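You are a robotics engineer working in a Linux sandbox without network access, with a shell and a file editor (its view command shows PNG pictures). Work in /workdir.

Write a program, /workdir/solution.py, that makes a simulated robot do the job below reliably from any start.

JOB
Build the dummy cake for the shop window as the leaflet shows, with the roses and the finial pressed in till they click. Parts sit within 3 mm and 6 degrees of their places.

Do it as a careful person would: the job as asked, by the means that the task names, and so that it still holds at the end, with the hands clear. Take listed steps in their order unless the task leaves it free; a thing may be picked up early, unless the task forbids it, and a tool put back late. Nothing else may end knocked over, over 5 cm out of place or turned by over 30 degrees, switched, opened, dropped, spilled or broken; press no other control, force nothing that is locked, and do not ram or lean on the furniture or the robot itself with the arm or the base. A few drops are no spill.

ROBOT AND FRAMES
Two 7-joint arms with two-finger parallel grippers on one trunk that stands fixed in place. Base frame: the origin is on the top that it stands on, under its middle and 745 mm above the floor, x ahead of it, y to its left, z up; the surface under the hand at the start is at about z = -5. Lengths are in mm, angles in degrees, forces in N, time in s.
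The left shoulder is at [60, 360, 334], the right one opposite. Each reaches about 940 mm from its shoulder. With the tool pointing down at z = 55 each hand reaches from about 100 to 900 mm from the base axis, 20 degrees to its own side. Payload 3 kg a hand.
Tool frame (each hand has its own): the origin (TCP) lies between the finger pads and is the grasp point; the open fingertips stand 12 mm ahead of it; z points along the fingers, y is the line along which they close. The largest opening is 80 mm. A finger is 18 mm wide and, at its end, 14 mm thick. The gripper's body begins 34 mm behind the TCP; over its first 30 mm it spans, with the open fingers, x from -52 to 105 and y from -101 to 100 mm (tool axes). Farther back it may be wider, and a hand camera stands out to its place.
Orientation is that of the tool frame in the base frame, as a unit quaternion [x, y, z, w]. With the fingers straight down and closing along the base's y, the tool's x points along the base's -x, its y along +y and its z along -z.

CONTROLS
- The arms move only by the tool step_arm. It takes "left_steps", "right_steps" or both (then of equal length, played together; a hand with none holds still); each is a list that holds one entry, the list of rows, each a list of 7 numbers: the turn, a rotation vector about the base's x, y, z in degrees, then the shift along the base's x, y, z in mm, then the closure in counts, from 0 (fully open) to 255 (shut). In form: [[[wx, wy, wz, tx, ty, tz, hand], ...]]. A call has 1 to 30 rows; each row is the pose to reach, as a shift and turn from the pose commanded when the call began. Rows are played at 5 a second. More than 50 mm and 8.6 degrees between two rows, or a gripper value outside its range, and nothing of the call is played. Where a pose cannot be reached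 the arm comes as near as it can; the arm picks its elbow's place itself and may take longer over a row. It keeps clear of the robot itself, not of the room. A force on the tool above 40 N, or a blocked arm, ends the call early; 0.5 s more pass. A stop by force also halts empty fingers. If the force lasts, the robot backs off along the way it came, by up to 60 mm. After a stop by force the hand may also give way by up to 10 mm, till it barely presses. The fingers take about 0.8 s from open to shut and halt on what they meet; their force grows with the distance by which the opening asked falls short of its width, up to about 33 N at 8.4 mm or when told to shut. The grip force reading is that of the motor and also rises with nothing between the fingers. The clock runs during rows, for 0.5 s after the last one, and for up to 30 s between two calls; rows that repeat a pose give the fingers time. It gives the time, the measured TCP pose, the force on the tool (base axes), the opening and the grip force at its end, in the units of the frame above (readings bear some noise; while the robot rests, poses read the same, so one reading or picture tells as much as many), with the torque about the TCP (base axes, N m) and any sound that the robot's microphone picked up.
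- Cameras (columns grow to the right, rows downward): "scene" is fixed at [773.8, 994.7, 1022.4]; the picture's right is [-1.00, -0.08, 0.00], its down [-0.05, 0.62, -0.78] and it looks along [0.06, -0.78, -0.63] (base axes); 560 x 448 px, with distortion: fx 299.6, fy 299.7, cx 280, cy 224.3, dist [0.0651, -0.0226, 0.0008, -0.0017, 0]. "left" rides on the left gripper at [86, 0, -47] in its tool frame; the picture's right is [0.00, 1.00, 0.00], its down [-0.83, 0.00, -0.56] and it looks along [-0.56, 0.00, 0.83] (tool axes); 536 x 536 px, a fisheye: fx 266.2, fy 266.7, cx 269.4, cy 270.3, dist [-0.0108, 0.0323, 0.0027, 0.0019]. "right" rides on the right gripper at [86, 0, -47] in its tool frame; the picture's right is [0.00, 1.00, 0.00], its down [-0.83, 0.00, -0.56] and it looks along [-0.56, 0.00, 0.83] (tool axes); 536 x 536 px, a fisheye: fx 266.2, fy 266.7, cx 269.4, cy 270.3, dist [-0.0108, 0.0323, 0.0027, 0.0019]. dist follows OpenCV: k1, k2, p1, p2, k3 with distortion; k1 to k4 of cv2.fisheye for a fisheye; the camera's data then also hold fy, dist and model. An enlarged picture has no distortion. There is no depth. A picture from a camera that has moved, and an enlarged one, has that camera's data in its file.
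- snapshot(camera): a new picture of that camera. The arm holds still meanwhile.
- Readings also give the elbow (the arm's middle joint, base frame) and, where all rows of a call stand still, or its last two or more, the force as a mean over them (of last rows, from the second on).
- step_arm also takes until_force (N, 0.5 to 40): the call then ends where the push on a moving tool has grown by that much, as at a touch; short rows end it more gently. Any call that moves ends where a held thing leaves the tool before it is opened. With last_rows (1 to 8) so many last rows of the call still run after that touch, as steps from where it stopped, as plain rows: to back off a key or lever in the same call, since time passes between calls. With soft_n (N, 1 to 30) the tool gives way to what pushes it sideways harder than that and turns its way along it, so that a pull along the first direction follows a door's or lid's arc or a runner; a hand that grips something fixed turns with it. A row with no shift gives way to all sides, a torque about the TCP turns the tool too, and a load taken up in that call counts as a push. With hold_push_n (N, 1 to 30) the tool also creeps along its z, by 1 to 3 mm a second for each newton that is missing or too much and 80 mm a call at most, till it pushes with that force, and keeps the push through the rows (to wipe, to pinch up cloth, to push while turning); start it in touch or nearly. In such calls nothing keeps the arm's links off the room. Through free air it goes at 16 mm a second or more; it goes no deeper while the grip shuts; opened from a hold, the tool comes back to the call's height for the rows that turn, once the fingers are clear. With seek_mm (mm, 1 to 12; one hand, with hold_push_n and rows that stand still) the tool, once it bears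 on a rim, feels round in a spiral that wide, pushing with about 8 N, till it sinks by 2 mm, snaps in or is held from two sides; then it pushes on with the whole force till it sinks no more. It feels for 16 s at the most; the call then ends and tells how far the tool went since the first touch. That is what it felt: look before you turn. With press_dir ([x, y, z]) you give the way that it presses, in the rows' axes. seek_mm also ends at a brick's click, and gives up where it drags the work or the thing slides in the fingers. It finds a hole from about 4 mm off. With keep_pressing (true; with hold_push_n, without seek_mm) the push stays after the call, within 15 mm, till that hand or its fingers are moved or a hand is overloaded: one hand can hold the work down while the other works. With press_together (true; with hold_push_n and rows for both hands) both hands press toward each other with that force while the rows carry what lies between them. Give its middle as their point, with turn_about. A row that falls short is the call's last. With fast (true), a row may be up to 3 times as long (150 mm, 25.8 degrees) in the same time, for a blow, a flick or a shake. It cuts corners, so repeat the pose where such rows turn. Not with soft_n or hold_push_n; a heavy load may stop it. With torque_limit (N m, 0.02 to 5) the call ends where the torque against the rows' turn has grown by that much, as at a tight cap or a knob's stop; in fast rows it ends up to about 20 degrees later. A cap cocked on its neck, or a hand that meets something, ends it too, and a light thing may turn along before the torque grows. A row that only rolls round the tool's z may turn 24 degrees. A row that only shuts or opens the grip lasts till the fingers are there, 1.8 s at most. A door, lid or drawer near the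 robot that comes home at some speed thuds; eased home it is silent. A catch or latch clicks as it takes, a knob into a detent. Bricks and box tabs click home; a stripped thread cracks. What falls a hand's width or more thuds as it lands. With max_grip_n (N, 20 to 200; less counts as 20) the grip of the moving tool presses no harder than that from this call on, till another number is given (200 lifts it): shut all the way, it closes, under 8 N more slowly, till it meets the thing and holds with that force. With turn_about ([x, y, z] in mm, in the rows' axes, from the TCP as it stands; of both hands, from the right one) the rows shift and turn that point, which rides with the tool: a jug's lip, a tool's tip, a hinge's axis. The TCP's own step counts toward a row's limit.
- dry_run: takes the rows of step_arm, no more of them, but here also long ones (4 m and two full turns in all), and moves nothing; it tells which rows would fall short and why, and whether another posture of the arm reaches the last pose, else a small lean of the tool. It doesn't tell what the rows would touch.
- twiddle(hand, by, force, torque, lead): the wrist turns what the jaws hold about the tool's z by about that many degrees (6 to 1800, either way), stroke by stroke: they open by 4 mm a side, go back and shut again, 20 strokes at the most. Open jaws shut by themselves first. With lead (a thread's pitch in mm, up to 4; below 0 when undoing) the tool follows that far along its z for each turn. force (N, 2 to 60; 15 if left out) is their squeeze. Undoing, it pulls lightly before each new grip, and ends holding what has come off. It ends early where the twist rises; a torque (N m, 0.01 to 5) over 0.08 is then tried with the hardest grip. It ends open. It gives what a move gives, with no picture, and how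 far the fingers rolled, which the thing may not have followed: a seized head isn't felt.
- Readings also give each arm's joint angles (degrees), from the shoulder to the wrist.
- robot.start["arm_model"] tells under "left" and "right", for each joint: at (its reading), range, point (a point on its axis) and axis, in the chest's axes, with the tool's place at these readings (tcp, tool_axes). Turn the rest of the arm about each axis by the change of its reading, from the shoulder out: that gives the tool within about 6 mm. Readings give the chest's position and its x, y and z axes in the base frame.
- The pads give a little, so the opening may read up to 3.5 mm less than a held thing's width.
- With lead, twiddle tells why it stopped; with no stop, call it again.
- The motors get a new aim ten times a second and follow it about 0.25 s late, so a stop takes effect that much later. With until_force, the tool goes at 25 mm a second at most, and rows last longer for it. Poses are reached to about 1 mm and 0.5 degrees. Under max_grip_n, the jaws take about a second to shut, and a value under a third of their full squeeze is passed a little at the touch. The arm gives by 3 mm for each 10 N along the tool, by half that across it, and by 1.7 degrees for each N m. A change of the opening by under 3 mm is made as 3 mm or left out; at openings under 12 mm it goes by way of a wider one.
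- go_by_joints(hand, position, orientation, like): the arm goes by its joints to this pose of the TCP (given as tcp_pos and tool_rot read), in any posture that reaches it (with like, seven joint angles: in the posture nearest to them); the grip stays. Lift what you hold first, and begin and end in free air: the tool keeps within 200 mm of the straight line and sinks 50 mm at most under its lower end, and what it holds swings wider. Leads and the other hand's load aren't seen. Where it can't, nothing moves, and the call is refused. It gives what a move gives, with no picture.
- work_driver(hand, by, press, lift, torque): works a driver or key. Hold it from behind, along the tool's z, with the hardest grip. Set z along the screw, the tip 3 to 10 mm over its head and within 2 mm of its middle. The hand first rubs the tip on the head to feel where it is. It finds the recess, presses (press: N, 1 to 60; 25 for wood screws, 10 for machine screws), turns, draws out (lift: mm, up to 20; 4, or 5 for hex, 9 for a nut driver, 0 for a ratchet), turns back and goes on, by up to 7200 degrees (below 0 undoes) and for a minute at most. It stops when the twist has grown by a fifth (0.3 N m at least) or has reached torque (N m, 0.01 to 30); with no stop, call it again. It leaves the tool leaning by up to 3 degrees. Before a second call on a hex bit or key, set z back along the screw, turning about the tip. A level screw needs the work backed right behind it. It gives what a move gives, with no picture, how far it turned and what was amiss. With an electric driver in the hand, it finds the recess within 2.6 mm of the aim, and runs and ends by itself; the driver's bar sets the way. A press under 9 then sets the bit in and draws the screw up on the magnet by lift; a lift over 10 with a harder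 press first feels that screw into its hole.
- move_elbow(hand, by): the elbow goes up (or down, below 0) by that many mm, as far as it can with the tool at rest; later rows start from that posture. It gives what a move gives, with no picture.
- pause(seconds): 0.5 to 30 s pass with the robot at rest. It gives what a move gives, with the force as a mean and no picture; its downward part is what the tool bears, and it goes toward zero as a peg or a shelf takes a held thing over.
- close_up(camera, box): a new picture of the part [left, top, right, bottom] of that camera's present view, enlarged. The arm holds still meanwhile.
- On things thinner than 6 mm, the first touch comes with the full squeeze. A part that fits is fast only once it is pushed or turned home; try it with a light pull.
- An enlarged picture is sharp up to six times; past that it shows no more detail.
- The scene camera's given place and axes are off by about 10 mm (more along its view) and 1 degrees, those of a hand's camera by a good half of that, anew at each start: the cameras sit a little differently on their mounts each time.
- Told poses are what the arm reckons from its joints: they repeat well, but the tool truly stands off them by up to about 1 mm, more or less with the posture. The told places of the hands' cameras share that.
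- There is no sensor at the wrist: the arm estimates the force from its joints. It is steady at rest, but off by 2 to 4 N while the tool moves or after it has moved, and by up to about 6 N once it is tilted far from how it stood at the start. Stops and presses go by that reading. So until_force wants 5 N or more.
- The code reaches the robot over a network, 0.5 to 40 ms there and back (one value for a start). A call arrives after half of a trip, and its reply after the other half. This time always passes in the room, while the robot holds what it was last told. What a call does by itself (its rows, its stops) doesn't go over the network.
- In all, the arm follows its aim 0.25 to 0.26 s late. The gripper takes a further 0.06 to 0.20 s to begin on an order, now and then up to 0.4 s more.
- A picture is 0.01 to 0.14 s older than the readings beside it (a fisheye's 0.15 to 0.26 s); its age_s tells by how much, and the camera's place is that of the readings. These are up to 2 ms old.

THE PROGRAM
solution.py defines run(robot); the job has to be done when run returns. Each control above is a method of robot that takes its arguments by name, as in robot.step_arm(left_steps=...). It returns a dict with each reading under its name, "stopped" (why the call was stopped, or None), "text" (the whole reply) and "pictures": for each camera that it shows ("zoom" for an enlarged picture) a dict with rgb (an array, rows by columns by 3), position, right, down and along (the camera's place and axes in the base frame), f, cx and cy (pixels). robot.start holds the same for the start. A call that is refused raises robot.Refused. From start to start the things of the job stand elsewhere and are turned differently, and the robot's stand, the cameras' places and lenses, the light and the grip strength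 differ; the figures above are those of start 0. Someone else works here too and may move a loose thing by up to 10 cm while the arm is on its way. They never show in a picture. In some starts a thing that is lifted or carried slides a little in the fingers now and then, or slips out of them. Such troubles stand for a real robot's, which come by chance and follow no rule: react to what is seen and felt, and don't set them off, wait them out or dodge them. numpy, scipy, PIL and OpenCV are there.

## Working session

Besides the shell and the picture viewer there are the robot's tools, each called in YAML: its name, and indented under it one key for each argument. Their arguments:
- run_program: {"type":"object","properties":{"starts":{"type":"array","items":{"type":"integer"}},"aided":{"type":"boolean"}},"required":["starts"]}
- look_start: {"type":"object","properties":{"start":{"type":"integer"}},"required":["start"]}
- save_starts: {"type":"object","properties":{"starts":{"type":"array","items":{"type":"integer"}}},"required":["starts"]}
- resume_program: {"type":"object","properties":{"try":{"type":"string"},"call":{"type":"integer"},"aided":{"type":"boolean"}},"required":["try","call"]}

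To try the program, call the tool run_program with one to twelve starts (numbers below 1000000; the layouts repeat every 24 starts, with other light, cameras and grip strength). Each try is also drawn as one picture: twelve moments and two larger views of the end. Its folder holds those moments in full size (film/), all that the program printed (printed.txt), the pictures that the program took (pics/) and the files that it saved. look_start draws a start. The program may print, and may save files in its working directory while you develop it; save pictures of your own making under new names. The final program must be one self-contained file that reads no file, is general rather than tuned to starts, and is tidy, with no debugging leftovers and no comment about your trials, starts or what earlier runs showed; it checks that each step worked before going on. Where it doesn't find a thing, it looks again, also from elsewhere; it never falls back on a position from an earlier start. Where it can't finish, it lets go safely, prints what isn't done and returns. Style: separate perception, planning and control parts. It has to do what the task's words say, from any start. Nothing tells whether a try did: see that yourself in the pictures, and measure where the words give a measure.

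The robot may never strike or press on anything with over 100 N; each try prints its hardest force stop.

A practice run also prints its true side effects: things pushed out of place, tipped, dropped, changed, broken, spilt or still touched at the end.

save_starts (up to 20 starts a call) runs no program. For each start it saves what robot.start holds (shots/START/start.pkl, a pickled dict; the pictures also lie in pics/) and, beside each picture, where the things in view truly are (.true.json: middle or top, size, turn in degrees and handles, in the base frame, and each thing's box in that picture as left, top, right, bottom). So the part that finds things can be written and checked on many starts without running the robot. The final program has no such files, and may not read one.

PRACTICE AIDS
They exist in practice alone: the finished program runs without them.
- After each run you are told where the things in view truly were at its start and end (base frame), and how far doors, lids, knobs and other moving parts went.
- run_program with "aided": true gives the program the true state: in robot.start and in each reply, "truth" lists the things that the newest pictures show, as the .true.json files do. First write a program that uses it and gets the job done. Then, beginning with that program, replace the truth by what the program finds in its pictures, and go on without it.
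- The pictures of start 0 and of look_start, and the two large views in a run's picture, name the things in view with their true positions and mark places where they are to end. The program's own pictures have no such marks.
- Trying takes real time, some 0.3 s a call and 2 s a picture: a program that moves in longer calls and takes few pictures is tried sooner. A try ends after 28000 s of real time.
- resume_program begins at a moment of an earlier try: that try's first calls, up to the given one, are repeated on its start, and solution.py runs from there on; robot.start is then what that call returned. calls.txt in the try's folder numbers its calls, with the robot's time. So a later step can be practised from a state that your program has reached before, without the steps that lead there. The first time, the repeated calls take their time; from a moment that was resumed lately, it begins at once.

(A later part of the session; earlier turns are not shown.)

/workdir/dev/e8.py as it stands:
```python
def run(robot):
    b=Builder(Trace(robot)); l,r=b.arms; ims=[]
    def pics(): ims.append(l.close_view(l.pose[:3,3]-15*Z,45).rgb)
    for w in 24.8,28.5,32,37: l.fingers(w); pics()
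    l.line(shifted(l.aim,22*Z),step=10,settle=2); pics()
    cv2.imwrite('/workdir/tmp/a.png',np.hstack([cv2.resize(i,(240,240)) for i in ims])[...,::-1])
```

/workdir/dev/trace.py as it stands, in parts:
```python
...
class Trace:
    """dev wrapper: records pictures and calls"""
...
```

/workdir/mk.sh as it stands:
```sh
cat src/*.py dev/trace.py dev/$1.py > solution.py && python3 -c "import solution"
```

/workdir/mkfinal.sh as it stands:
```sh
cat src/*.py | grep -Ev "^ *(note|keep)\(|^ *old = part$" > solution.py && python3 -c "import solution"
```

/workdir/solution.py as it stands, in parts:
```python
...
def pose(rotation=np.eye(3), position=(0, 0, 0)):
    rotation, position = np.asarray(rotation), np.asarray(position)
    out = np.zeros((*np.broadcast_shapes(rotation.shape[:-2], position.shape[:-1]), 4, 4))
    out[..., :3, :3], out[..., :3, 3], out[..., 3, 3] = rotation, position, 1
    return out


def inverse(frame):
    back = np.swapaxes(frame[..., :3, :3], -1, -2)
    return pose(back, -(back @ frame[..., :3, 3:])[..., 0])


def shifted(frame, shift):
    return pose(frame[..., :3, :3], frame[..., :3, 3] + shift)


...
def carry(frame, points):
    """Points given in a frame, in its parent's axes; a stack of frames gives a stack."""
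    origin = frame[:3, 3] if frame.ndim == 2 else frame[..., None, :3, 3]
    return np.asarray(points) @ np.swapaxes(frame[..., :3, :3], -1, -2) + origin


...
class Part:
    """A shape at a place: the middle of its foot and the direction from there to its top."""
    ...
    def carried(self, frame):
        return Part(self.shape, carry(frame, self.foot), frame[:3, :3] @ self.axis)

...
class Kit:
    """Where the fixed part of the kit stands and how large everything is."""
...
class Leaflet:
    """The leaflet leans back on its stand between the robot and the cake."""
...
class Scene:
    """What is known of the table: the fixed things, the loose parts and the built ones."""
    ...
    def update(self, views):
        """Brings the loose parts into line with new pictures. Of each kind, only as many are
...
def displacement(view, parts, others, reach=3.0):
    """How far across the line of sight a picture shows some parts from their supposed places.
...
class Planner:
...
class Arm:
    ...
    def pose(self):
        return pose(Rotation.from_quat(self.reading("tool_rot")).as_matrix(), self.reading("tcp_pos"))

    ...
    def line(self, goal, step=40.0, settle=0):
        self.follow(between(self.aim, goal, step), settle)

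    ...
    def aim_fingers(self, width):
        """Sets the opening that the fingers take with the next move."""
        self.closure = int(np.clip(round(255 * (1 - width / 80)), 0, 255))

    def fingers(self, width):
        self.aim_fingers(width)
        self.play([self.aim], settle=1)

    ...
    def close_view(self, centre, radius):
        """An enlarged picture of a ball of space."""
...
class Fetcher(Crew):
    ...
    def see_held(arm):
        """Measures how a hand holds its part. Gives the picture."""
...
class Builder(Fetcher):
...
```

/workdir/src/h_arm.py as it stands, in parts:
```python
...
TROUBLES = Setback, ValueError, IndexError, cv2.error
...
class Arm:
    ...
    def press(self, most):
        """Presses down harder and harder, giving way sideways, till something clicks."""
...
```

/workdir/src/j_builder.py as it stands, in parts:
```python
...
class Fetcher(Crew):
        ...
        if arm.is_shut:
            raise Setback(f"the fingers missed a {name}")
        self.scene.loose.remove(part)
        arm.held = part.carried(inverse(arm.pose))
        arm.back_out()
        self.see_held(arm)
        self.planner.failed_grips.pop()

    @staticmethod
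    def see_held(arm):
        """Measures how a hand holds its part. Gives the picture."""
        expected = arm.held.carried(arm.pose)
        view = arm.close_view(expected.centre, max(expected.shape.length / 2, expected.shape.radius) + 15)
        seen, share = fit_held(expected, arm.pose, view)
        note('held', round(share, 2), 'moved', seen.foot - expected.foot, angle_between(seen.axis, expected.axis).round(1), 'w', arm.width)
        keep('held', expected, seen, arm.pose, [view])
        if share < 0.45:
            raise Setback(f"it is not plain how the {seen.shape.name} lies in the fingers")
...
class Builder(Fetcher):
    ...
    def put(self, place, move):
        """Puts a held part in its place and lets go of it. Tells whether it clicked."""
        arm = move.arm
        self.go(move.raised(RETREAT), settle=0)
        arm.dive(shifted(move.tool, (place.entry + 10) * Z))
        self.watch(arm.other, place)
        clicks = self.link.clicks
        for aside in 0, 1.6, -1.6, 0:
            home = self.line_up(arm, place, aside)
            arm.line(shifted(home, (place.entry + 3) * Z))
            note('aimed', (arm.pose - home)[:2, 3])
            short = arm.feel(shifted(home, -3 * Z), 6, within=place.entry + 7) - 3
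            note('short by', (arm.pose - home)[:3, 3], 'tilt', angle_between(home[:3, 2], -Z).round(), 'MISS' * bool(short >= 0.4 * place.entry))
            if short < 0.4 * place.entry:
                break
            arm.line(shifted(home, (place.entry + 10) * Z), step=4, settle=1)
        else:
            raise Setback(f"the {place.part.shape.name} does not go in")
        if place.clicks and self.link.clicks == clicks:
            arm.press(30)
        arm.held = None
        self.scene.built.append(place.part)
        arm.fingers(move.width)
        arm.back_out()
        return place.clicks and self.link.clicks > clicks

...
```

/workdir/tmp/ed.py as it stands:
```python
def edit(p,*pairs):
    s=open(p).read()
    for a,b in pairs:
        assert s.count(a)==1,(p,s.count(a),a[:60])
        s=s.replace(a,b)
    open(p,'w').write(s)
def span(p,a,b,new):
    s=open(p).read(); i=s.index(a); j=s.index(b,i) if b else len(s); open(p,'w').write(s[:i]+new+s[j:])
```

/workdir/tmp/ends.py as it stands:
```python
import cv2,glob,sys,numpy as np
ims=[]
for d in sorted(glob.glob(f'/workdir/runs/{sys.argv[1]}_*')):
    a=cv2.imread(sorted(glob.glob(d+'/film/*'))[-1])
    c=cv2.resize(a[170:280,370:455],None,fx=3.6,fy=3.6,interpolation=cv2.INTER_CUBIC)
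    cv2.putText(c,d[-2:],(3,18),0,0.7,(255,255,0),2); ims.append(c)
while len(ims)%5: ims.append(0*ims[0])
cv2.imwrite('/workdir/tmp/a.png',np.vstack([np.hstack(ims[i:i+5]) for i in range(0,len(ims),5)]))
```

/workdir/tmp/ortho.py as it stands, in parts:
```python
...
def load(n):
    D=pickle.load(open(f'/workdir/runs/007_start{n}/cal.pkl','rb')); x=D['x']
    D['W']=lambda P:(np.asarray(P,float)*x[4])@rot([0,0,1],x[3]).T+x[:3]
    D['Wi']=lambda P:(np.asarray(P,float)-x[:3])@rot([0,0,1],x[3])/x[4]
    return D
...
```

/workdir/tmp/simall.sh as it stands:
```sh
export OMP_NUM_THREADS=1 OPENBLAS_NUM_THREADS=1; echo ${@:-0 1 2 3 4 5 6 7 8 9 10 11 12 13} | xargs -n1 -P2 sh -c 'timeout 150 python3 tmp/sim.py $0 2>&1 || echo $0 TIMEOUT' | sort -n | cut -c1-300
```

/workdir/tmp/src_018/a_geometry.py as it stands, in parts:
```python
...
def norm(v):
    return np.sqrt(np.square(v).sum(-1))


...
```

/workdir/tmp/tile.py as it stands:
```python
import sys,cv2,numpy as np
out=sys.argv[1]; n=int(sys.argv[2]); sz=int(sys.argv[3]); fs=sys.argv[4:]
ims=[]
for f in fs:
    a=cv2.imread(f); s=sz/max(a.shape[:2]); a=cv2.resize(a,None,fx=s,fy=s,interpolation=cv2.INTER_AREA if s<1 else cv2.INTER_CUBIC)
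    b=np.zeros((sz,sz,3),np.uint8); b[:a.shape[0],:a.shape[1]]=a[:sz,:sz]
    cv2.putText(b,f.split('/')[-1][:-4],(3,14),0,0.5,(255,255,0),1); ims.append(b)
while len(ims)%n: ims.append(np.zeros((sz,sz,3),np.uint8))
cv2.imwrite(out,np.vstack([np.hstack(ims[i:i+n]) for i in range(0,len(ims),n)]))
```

```bash
cd /workdir && tail -9 runs/018_start33/calls.txt; grep -n "def state" -A16 dev/load.py; tail -14 runs/019_start37/calls.txt; grep -n "mount" dev/load.py | cut -c1-200; cat runs/019_start37/pics/$(ls runs/019_start37/pics | grep json | sed -n 6p); ls runs/019_start37/pics | grep png | head -40 | tr '\n' ' '
```

```text
840 1793.6 s step_arm
841 1794.3 s step_arm
842 1795.1 s step_arm
843 1796.0 s step_arm
844 1797.1 s step_arm
845 1799.0 s step_arm
846 1802.5 s step_arm
847 1806.5 s step_arm
848 1807.8 s step_arm
100:def state(run,n):
101-    d=pickle.load(open(f'/workdir/runs/{run}/state{n}.pkl','rb')); kit=Kit(*d['kit']); L=Leaflet.__new__(Leaflet); L.__dict__=d['leaf']; sc=Scene(kit,L)
102-    P=lambda p:p and Part(kit.shapes[p[0]],p[1],p[2]); sc.loose=[P(p) for p in d['loose']]; sc.built=[P(p) for p in d['built']]
103-    start=pickle.load(open(f'/workdir/runs/{run}/pics.pkl','rb')); arms=[FakeArm(start,'left'),FakeArm(start,'right')]; arms[0].other,arms[1].other=arms[::-1]
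104-    for a,(T,q,w,h,m,wh) in zip(arms,d['arms']): a.pose=a.aim=T; a.joints=q; a.width=w; a.held=P(h); a.camera=Camera(m,wh); a.eye=carry(T,[86,0,-47])
105-    return sc,Planner(sc),arms
106-def view_of(r,arms):
107-    a=arms[r['hand']=='right']; v=View(r['pic'],a.camera,[h for n in('left','right') for h in finger_hulls(tool_of(r['state'],n),r['state'][n+'_gripper_width'])]); v.n=r['n']; v.truth=r['truth']; v.who=r['who']; return v
108-def hovers(run):
109-    n,H=pickle.load(open(f'/workdir/runs/{run}/hover.pkl','rb')); sc,pl,arms=state(run,n); R={r['n']:r for r in records(run)[1]}
110-    for h in H:
111-        sc.loose,sc.built=([Part(sc.kit.shapes[a],b,c) for a,b,c in h[k]] for k in('loose','built'))
112-        yield sc,sc.loose[h['k']],view_of(R[h['n']],arms)
113-def true_of(p,T):
114-    t=min([t for t in T if NAMES.get(t['name'])==p.shape.name],key=lambda t:norm(p.centre-t['centre']),default=None)
115-    return t if t and norm(p.centre-t['centre'])<20 else None
116-def last_state(run): return max(int(f.split('state')[-1][:-4]) for f in glob.glob(f'/workdir/runs/{run}/state*.pkl'))
827 1576.8 s step_arm
828 1577.5 s step_arm
829 1581.8 s step_arm
830 1582.5 s step_arm
831 1583.3 s step_arm
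832 1584.0 s step_arm
833 1584.8 s step_arm
834 1585.5 s step_arm
835 1586.5 s step_arm
836 1587.8 s step_arm
837 1589.7 s step_arm
838 1592.9 s step_arm
839 1597.8 s step_arm
840 1599.2 s step_arm
34:        pickle.dump((kit.centre,kit.yaw,kit.scale,{h:(c.mount,c.white) for h,c in cams.items()}),open(f,'wb'))
36:    for h in cams: cams[h].mount,cams[h].white=m[h]
84:        for n,told,mount,white,blinds in k['views']:
85:            v=View(pics[n]['pic'],Camera(mount,white),blinds); v.raw=v.told; v.told=told; v.truth=pics[n]['truth']; v.n=n; V.append(v)
{"position": [534.7, -139.8, 454.7], "right": [-0.0018, 1.0, -0.0013], "down": [0.9694, 0.002, 0.2453], "along": [0.2453, -0.0008, -0.9694], "f": 266.2, "cx": 269.4, "cy": 270.3, "fy": 266.7, "dist": [-0.0108, 0.0323, 0.0027, 0.0019], "model": "fisheye", "age_s": 0.195}000_left.png 000_right.png 000_scene.png 001_left.png 002_right.png 010_right.png 012_right.png 013_zoom.png 014_zoom.png 015_zoom.png 016_zoom.png 017_zoom.png 020_right.png 021_zoom.png 022_zoom.png 023_zoom.png 024_zoom.png 025_zoom.png 027_zoom.png 031_zoom.png 033_zoom.png 036_zoom.png 041_left.png 042_zoom.png 043_zoom.png 044_zoom.png 045_zoom.png 046_zoom.png 049_left.png 050_zoom.png 051_zoom.png 052_zoom.png 053_zoom.png 054_zoom.png 056_zoom.png 065_zoom.png 068_zoom.png 071_zoom.png 077_zoom.png 079_zoom.png 
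```

```bash
cd /workdir && cat > tmp/mkres.py <<'EOF'
# python3 tmp/mkres.py RUN body -> dev/e8.py
import pickle,sys,glob,base64
run=sys.argv[1]; f=max(glob.glob(f'runs/{run}/state*.pkl'),key=lambda f:int(f.split('state')[-1][:-4]))
open('dev/e8.py','w').write(f'''
import base64
D=pickle.loads(base64.b64decode({base64.b64encode(open(f,'rb').read())!r}))
def resumed(robot):
    b=Builder(Trace(robot)); kit=Kit(*D['kit']); L=Leaflet.__new__(Leaflet); L.__dict__=D['leaf']; b.scene=Scene(kit,L)
    b.scene.built=[Part(kit.shapes[p[0]],p[1],p[2]) for p in D['built']]; b.planner=Planner(b.scene)
    for a,(T,q,w,h,m,wh) in zip(b.arms,D['arms']): a.camera.mount,a.camera.white=m,wh
    return b
'''+open(sys.argv[2]).read())
EOF
cat > dev/body1.py <<'EOF'
def run(robot):
    b=resumed(robot); sc=b.scene; kit=sc.kit; arm=min(b.arms,key=lambda a:a.width); fin=sc.built.pop(); top=sc.built[-1]; mid=sc.built[9]
    cen=lambda p:p.carried(pose(position=(kit.centre-p.foot)*[1,1,0]))
    arm.aim_fingers(0); arm.held=fin.carried(pose(position=[2.5,0,0])).carried(inverse(arm.pose))
    last={}
    _call=b.link.call
    def call(c,**k):
        r=_call(c,**k)
        if r.get('truth'): last.update({t['name'][:3]:t['centre'] for t in r['truth'] if 'tier' in t['name']})
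        return r
    b.link.call=call
    def measure(tag):
        out=[]
        for a,p in (arm,top),(arm.other,top),(arm.other,mid):
            v=a.close_view(p.centre,p.shape.radius+15); out.append(displacement(v,[cen(p)],[kit.bottom_tier,cen(fin),cen(top),cen(mid)],reach=4))
        v=arm.other.close_view(fin.centre,45); out.append(displacement(v,[cen(fin)],[cen(top)],reach=4))
        print(tag,'own',out[0][:2],'top',out[1][::2],'mid',out[2][::2],'fin',out[3][::2],'hand',(carry(arm.pose,arm.held.foot)-cen(fin).foot),'F',arm.force,*last.values())
    def opened(tag):
        arm.fingers(51); measure(tag); arm.fingers(0); b.see_held(arm)
    def off(): return (kit.centre-carry(arm.pose,arm.held.foot))*[1,1,0]
    np.set_printoptions(precision=1); print(kit.centre)
    b.see_held(arm); measure('start')
    for goal,lift in ([0,0,0],0),([3,0,0],0),([0,0,0],1.5),([-3,0,0],1.5),([0,0,0],0),([0,3,0],1.5),([0,0,0],1.5):
        for l in lift,-lift:
            arm.line(shifted(arm.aim,off()+goal+l*Z),settle=2); measure(f'  {goal} {l}')
        opened('OPEN')
    arm.fingers(51); arm.line(shifted(arm.aim,45*Z),step=10)
EOF
python3 tmp/mkres.py 018_start33 dev/body1.py && sh mk.sh e8
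```

```text
(no output)
```

resume_program:
  try: "018_start33"
  call: 843
  aided: true

```text
start 33: the program ran to its end; ended at 1839 s after 128 calls; force stops 0; side effects: none; picture: runs/020_start33/film.png
truly, at the start (base frame, mm): middle cake tier middle [399.0, -350.0, 44.0], turned 79.0 degrees; top cake tier middle [629.0, -417.0, 39.0], turned -164.0 degrees; cake pillar middle [644.0, 183.0, 15.0], turned -13.0 degrees; cake pillar middle [260.0, 266.0, 2.0], turned 178.0 degrees; cake pillar middle [635.0, 79.0, 15.0], turned -39.0 degrees; cake pillar middle [511.0, 371.0, 6.0], turned -174.0 degrees; cake pillar middle [350.0, 161.0, 2.0], turned -175.0 degrees; cake pillar middle [720.0, 295.0, 2.0], turned 173.0 degrees; pink sugar rose middle [603.0, 360.0, 8.0], turned 15.0 degrees; pink sugar rose middle [403.0, 309.0, 17.0], turned 23.0 degrees; pink sugar rose middle [396.0, 206.0, 17.0], turned -24.0 degrees; pink sugar rose middle [600.0, 257.0, 25.0], turned -3.0 degrees; pink sugar rose middle [712.0, 253.0, 3.0], turned -101.0 degrees; pink sugar rose middle [390.0, 360.0, 3.0], turned 151.0 degrees; yellow sugar rose middle [658.0, 252.0, 17.0], turned -26.0 degrees; yellow sugar rose middle [639.0, 370.0, 3.0], turned 159.0 degrees
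truly, at the end (base frame, mm): middle cake tier middle [504.0, -62.0, 168.0], turned -153.0 degrees; top cake tier middle [503.0, -62.0, 263.0], turned 87.0 degrees; cake pillar middle [470.0, -60.0, 202.0], turned 56.0 degrees; cake pillar middle [519.0, -91.0, 202.0], turned -134.0 degrees; cake pillar middle [522.0, -34.0, 202.0], turned 115.0 degrees; cake pillar middle [533.0, -16.0, 101.0], turned 105.0 degrees; pink sugar rose middle [423.0, -102.0, 84.0], turned -85.0 degrees; pink sugar rose middle [578.0, -110.0, 84.0], turned 35.0 degrees; pink sugar rose middle [582.0, -20.0, 84.0], turned 152.0 degrees; pink sugar rose middle [427.0, -13.0, 84.0], turned -24.0 degrees; pink sugar rose middle [507.0, 28.0, 84.0], turned 74.0 degrees; yellow sugar rose middle [479.0, -14.0, 185.0], turned 107.0 degrees; yellow sugar rose middle [558.0, -65.0, 185.0], turned 66.0 degrees; yellow sugar rose middle [475.0, -107.0, 185.0], turned 135.0 degrees; cake finial middle [503.0, -62.0, 308.0], turned -26.0 degrees; bottom cake tier middle [503.0, -61.0, 43.0], turned 87.0 degrees
[506.0, -62.0, 263.0]
OPEN own [2.7 0.2] top [2.4 1. ] mid [1.1 0.7] fin [2.6 1.2] hand [ 3.5 -0.8  0.7] F [-0.7 -1.3 -1. ] [504.0, -62.0, 168.0] [505.0, -62.0, 263.0]
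  [0, 0, 0] 1.5 own [-0.4  0.4] top [-0.1  1.2] mid [1.1 0.7] fin [0.3 1.7] hand [0.1 0.2 2.2] F [-1.2 -0.9 -1.1] [504.0, -62.0, 168.0] [503.0, -62.0, 264.0]
  [0, 0, 0] -1.5 own [-0.2  0.1] top [-0.1  0.6] mid [1.1 0.7] fin [0.2 1. ] hand [-0.1  0.5  1. ] F [-1.4 -1.  -1.2] [504.0, -62.0, 168.0] [503.0, -62.0, 263.0]
OPEN own [-0.   0.1] top [-0.   0.5] mid [1.1 0.7] fin [0.  0.9] hand [-0.1  0.5  1. ] F [-1.6 -0.9 -1.2] [504.0, -62.0, 168.0] [503.0, -62.0, 263.0]
  [-3, 0, 0] 1.5 own [-3.7  0.4] top [-3.6  1.2] mid [1.1 0.7] fin [-3.5  1.6] hand [-3.5 -0.5  2.4] F [-0.3 -0.7 -1.4] [504.0, -62.0, 168.0] [499.0, -62.0, 264.0]
  [-3, 0, 0] -1.5 own [-2.7  0.3] top [-2.2  0.4] mid [1.  0.7] fin [-2.2  0.9] hand [-2.1  0.2  1.6] F [-0.5 -1.  -0.4] [504.0, -62.0, 168.0] [500.0, -61.0, 264.0]
OPEN own [0.3 0.1] top [0.3 0.8] mid [1.  0.8] fin [0.4 1.1] hand [-2.6  0.1  0.6] F [-1.   0.1 -1.1] [504.0, -62.0, 168.0] [503.0, -62.0, 263.0]
  [0, 0, 0] 0 own [-0.9  0.1] top [-0.1  1.4] mid [0.9 0.7] fin [-0.1  1.7] hand [-0.6  0.2  2.2] F [-2.5 -1.  -0.9] [504.0, -62.0, 168.0] [503.0, -62.0, 264.0]
  [0, 0, 0] 0 own [0.7 0.1] top [0.8 1.4] mid [0.9 0.7] fin [0.9 1.8] hand [ 0.5 -0.   1.9] F [-1.7 -1.3 -0.6] [504.0, -62.0, 168.0] [504.0, -62.0, 264.0]
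OPEN own [ 0.9 -0. ] top [0.8 1. ] mid [0.9 0.7] fin [1.  1.3] hand [ 0.4 -0.   1.9] F [-1.8 -1.2 -0.5] [504.0, -62.0, 168.0] [504.0, -62.0, 263.0]
  [0, 3, 0] 1.5 own [-0.7  1. ] top [-0.   0.6] mid [0.9 0.7] fin [0.2 1.3] hand [-0.4  2.6  2.8] F [-1.2 -1.9 -2. ] [504.0, -62.0, 168.0] [502.0, -60.0, 265.0]
  [0, 3, 0] -1.5 own [0.5 0.4] top [ 0.3 -0.4] mid [0.9 0.7] fin [0.3 0.1] hand [-0.1  2.7  1.5] F [-2.2 -1.8 -0.9] [504.0, -62.0, 168.0] [503.0, -59.0, 263.0]
OPEN own [0.2 0.2] top [0.4 0.5] mid [0.9 0.7] fin [0.5 0.8] hand [-0.2  2.7  1.4] F [-2.2 -1.4 -0.9] [504.0, -62.0, 168.0] [503.0, -61.0, 263.0]
  [0, 0, 0] 1.5 own [-0.4  0.3] top [0.2 1.5] mid [0.9 0.6] fin [0.3 2. ] hand [0.2 0.2 2. ] F [-0.4 -1.2 -1.7] [504.0, -62.0, 168.0] [503.0, -62.0, 264.0]
  [0, 0, 0] -1.5 own [0.3 0. ] top [0.2 0.9] mid [1.  0.7] fin [0.2 1.1] hand [0.1 0.1 1. ] F [-1.6 -1.6 -0.6] [504.0, -62.0, 168.0] [503.0, -62.0, 263.0]
OPEN own [ 0.3 -0. ] top [0.2 0.9] mid [1.  0.7] fin [0.3 1.2] hand [0.1 0.1 0.9] F [-1.7 -1.6 -0.4] [504.0, -62.0, 168.0] [503.0, -62.0, 263.0]
```

```bash
cd /workdir && head -9 runs/020_start33/printed.txt | cut -c1-170
```

```text
[502.7 -60.9  80.9]
start own [ 1.5 -0.1] top [2.1 1.8] mid [1.1 0.8] fin [2.1 2. ] hand [ 2.4 -2.6  0.9] F [-1.3 -0.8  1.3] [504.0, -62.0, 168.0] [505.0, -63.0, 263.0]
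  [0, 0, 0] 0 own [-0.3  0.2] top [-0.2  0.4] mid [1.  0.8] fin [-0.2  0.8] hand [-0.4 -0.5  0.7] F [-1.3 -0.4 -1.3] [504.0, -62.0, 168.0] [503.0, -61.0, 263.0]
  [0, 0, 0] 0 own [-0.7  0.4] top [0.2 0.1] mid [1.  0.7] fin [0.2 0.6] hand [-0.1  0.2  1. ] F [-1.  -0.5 -0.4] [504.0, -62.0, 168.0] [503.0, -60.0, 263.0]
OPEN own [0.2 0.2] top [0.4 0.1] mid [1.  0.7] fin [0.5 0.5] hand [-0.2  0.7  0.1] F [-1.3 -0.7 -1.1] [504.0, -62.0, 168.0] [503.0, -61.0, 263.0]
  [3, 0, 0] 0 own [2.6 0.4] top [3.  0.7] mid [1.1 0.7] fin [3. 1.] hand [3.  0.4 0.6] F [-2.  -0.6 -1.1] [504.0, -62.0, 168.0] [506.0, -61.0, 263.0]
  [3, 0, 0] 0 own [3.6 0.3] top [3.6 1.4] mid [1.2 0.7] fin [3.6 1.6] hand [ 3.5 -0.8  0.7] F [-1.1 -1.1 -0.5] [504.0, -62.0, 168.0] [506.0, -62.0, 263.0]
OPEN own [2.7 0.2] top [2.4 1. ] mid [1.1 0.7] fin [2.6 1.2] hand [ 3.5 -0.8  0.7] F [-0.7 -1.3 -1. ] [504.0, -62.0, 168.0] [505.0, -62.0, 263.0]
  [0, 0, 0] 1.5 own [-0.4  0.4] top [-0.1  1.2] mid [1.1 0.7] fin [0.3 1.7] hand [0.1 0.2 2.2] F [-1.2 -0.9 -1.1] [504.0, -62.0, 168.0] [503.0, -62.0, 264.0]
```

```bash
cd /workdir && python3 - <<'EOF'
import sys; sys.path.insert(0,'tmp')
from ed import *
edit('src/j_builder.py',("""            arm.press(30)
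        arm.held = None
""","""            arm.press(30)
        if place.part.shape.name == "finial":
            self.centre_stack(arm)
        arm.held = None
"""),
("""    @staticmethod
    def see_placed(arm, place):""","""    def centre_stack(self, arm):
        \"\"\"The pillars' pins have play, so the top tier is eased onto the cake's axis by the finial.\"\"\"
        with suppress(*TROUBLES):
            self.see_held(arm)
            for _ in range(2):
                shift = (self.scene.kit.centre - carry(arm.pose, arm.held.foot)) * [1, 1, 0]
                if 0.8 < norm(shift) < 5:
                    arm.line(shifted(arm.aim, shift), step=2, settle=2)

    @staticmethod
    def see_placed(arm, place):"""))
EOF
sh mkfinal.sh
cat > tmp/reps.py <<'EOF'
import glob,json,sys,itertools
for run in sorted(glob.glob(f'/workdir/runs/{sys.argv[1]}*')):
    J=[(int(f.split('/')[-1].split('_')[0]),tuple(json.load(open(f))['position'])) for f in glob.glob(run+'/pics/*_zoom.json')]; J.sort(); G={}
    for n,p in J:
        if n>85: G.setdefault(p,[]).append(n)
    print(run[-2:],[v for v in G.values() if len(v)>3])
EOF
python3 tmp/reps.py 019
```

```text
24 []
25 []
31 []
37 [[821, 829, 836, 843]]
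38 []
39 [[399, 406, 410, 417]]
40 []
41 []
42 []
43 []
```

```bash
cd /workdir && cat > tmp/reps.py <<'EOF'
import glob,json,sys,numpy as np
for run in sorted(glob.glob(f'/workdir/runs/{sys.argv[1]}*')):
    J=[(int(f.split('/')[-1].split('_')[0]),tuple(json.load(open(f))['position'])) for f in glob.glob(run+'/pics/*_zoom.json')]; J.sort(); G=[]
    for n,p in J:
        if n<85: continue
        for g in G:
            if n-g[1][-1]<12 and np.linalg.norm(np.subtract(p,g[0]))<.7 and n-g[1][-1]>1: g[1].append(n); break
        else: G.append((p,[n]))
    print(run[-2:],[v for p,v in G if len(v)>3])
EOF
python3 tmp/reps.py 019; cd runs/019_start37/pics; python3 /workdir/tmp/tile.py /workdir/tmp/a.png 4 330 $(ls 8{19,20,21,27,28,29,34,35,36,41,42,43}_zoom.png)
```

```text
24 [[429, 435, 438, 445, 448, 454]]
25 []
31 [[471, 478, 482, 489, 493, 500]]
37 [[817, 821, 829, 836, 843]]
38 []
39 [[392, 399, 406, 410, 417]]
40 []
41 []
42 [[154, 162, 169, 174]]
43 []
```

View /workdir/tmp/a.png

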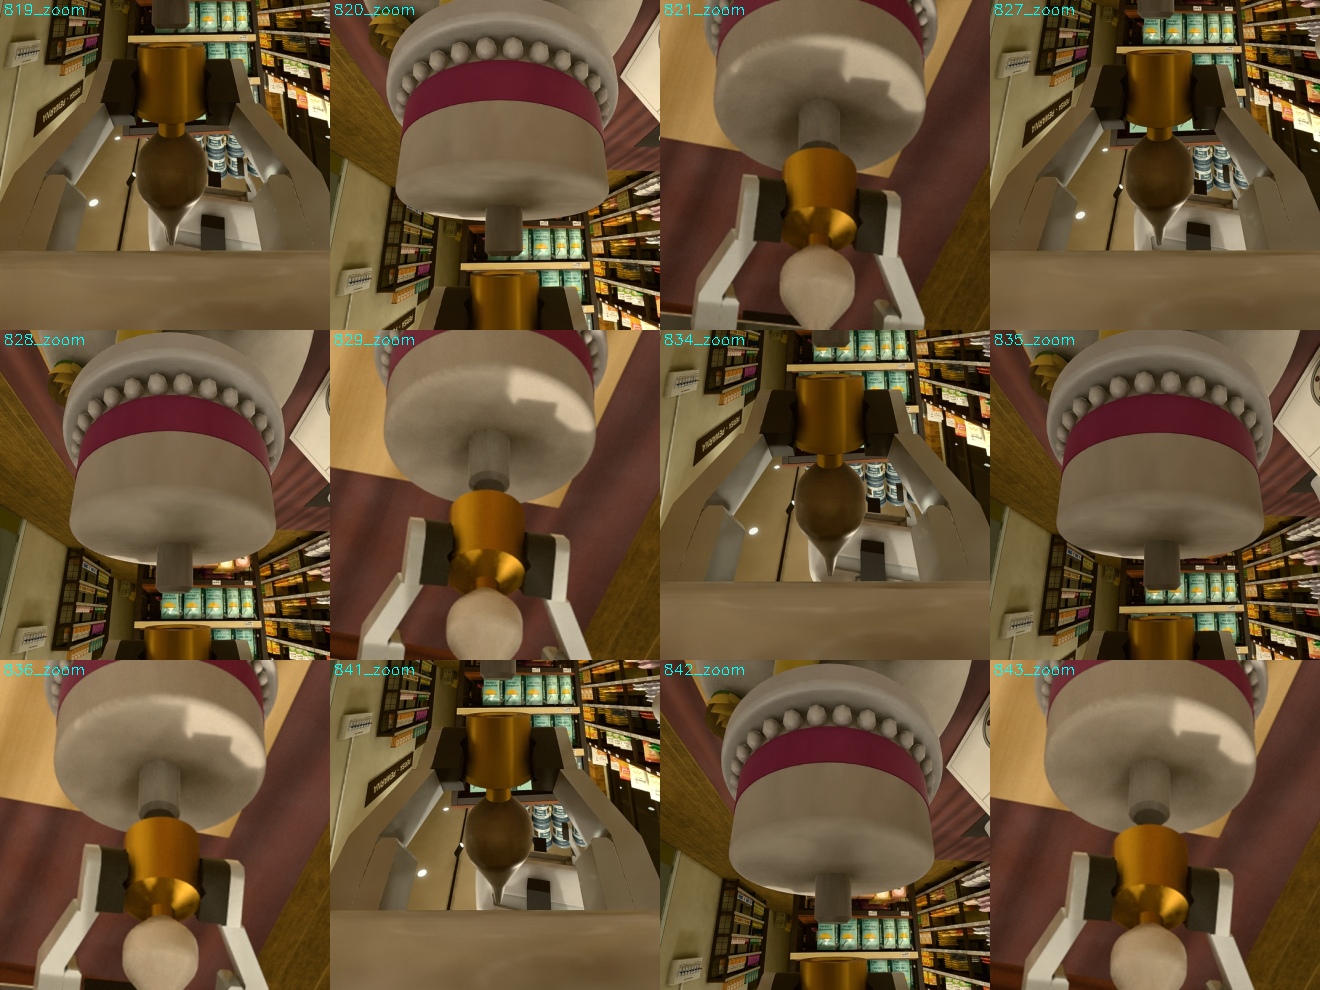

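```bash
cd /workdir && awk '$1>=735 && $1<=800 {printf "%s:%s%.1f ", $1, substr($4,1,1), $2-p} {p=$2}' runs/019_start37/calls.txt; echo; echo; awk '$1>=385 && $1<=435 {printf "%s:%s%.1f ", $1, substr($4,1,1), $2-p} {p=$2}' runs/019_start24/calls.txt; cd runs; python3 /workdir/tmp/tile.py /workdir/tmp/a.png 4 330 019_start24/pics/4{28,29,38,48}_zoom.png 019_start31/pics/{469,470,471,482}_zoom.png 019_start39/pics/{390,391,392,406}_zoom.png
```

```text
735:c0.1 736:c0.1 737:s2.0 738:s0.7 739:s2.7 740:s1.1 741:s1.9 742:c0.1 743:s3.8 744:s4.5 745:g1.4 746:s5.2 747:g1.4 748:c0.0 749:s2.4 750:s1.5 751:s3.4 752:s1.1 753:s2.6 754:c0.0 755:s7.0 756:s1.0 757:s4.0 758:c0.0 759:c0.2 760:c0.0 761:s2.0 762:c0.0 763:c0.3 764:c0.1 765:s1.8 766:s0.8 767:s2.1 768:s1.5 769:c0.1 770:c0.1 771:c0.1 772:s1.9 773:s0.7 774:s1.9 775:s1.3 776:c0.0 777:c0.3 778:c0.1 779:s1.9 780:s0.7 781:s2.2 782:s1.5 783:c0.1 784:c0.1 785:c0.1 786:s1.9 787:s0.7 788:s2.0 789:s1.6 790:s1.3 791:s3.6 792:s5.6 793:s1.7 794:s2.5 795:s1.3 796:s2.6 797:s2.0 798:s1.3 799:c0.0 800:s2.0 

385:c0.0 386:c0.1 387:s2.0 388:s0.7 389:s1.7 390:s1.3 391:c0.1 392:c0.0 393:s2.0 394:c0.0 395:c0.1 396:s1.8 397:s0.7 398:s1.7 399:s1.4 400:c0.0 401:c0.1 402:s2.0 403:c0.0 404:c0.1 405:s1.8 406:s0.7 407:s1.7 408:s1.3 409:c0.1 410:c0.0 411:s2.1 412:s0.7 413:s1.8 414:s1.3 415:s1.5 416:s3.7 417:s2.4 418:s1.8 419:s2.6 420:s1.7 421:s2.6 422:s1.3 423:s1.3 424:c0.0 425:s2.0 426:c0.0 427:s5.3 428:g1.3 429:s5.7 430:c0.0 431:s2.0 432:s1.3 433:s3.3 434:s1.2 435:s2.5 
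```

View /workdir/tmp/a.png

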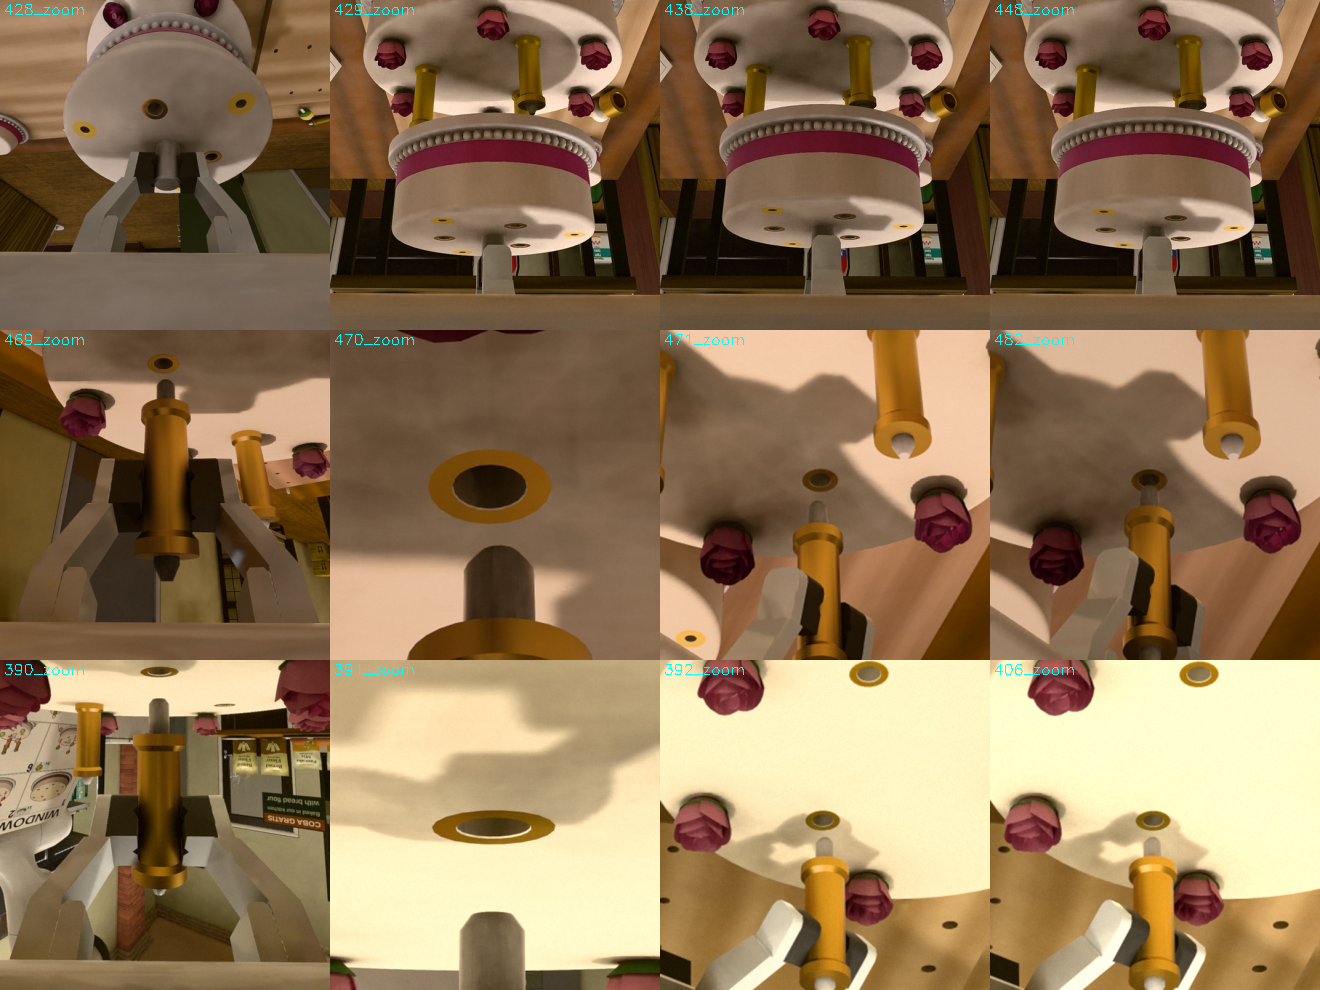

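```bash
cd /workdir && sh tmp/simall.sh 1 && sh mkfinal.sh && diff tmp/final_019.py solution.py; cp solution.py tmp/final_021.py
```

```text
1 cpu33 t966 ..pin30=8 pin0=10 .pin-9s-34=12 .pin-35s-31=13 ......yel-172s20=11 .yel-30=14 ...pil180=10 ..fin0=9 .
2150a2151,2152
>         if place.part.shape.name == "finial":
>             self.centre_stack(arm)
2155a2158,2166
> 
>     def centre_stack(self, arm):
>         """The pillars' pins have play, so the top tier is eased onto the cake's axis by the finial."""
>         with suppress(*TROUBLES):
>             self.see_held(arm)
>             for _ in range(2):
>                 shift = (self.scene.kit.centre - carry(arm.pose, arm.held.foot)) * [1, 1, 0]
>                 if 0.8 < norm(shift) < 5:
>                     arm.line(shifted(arm.aim, shift), step=2, settle=2)
```

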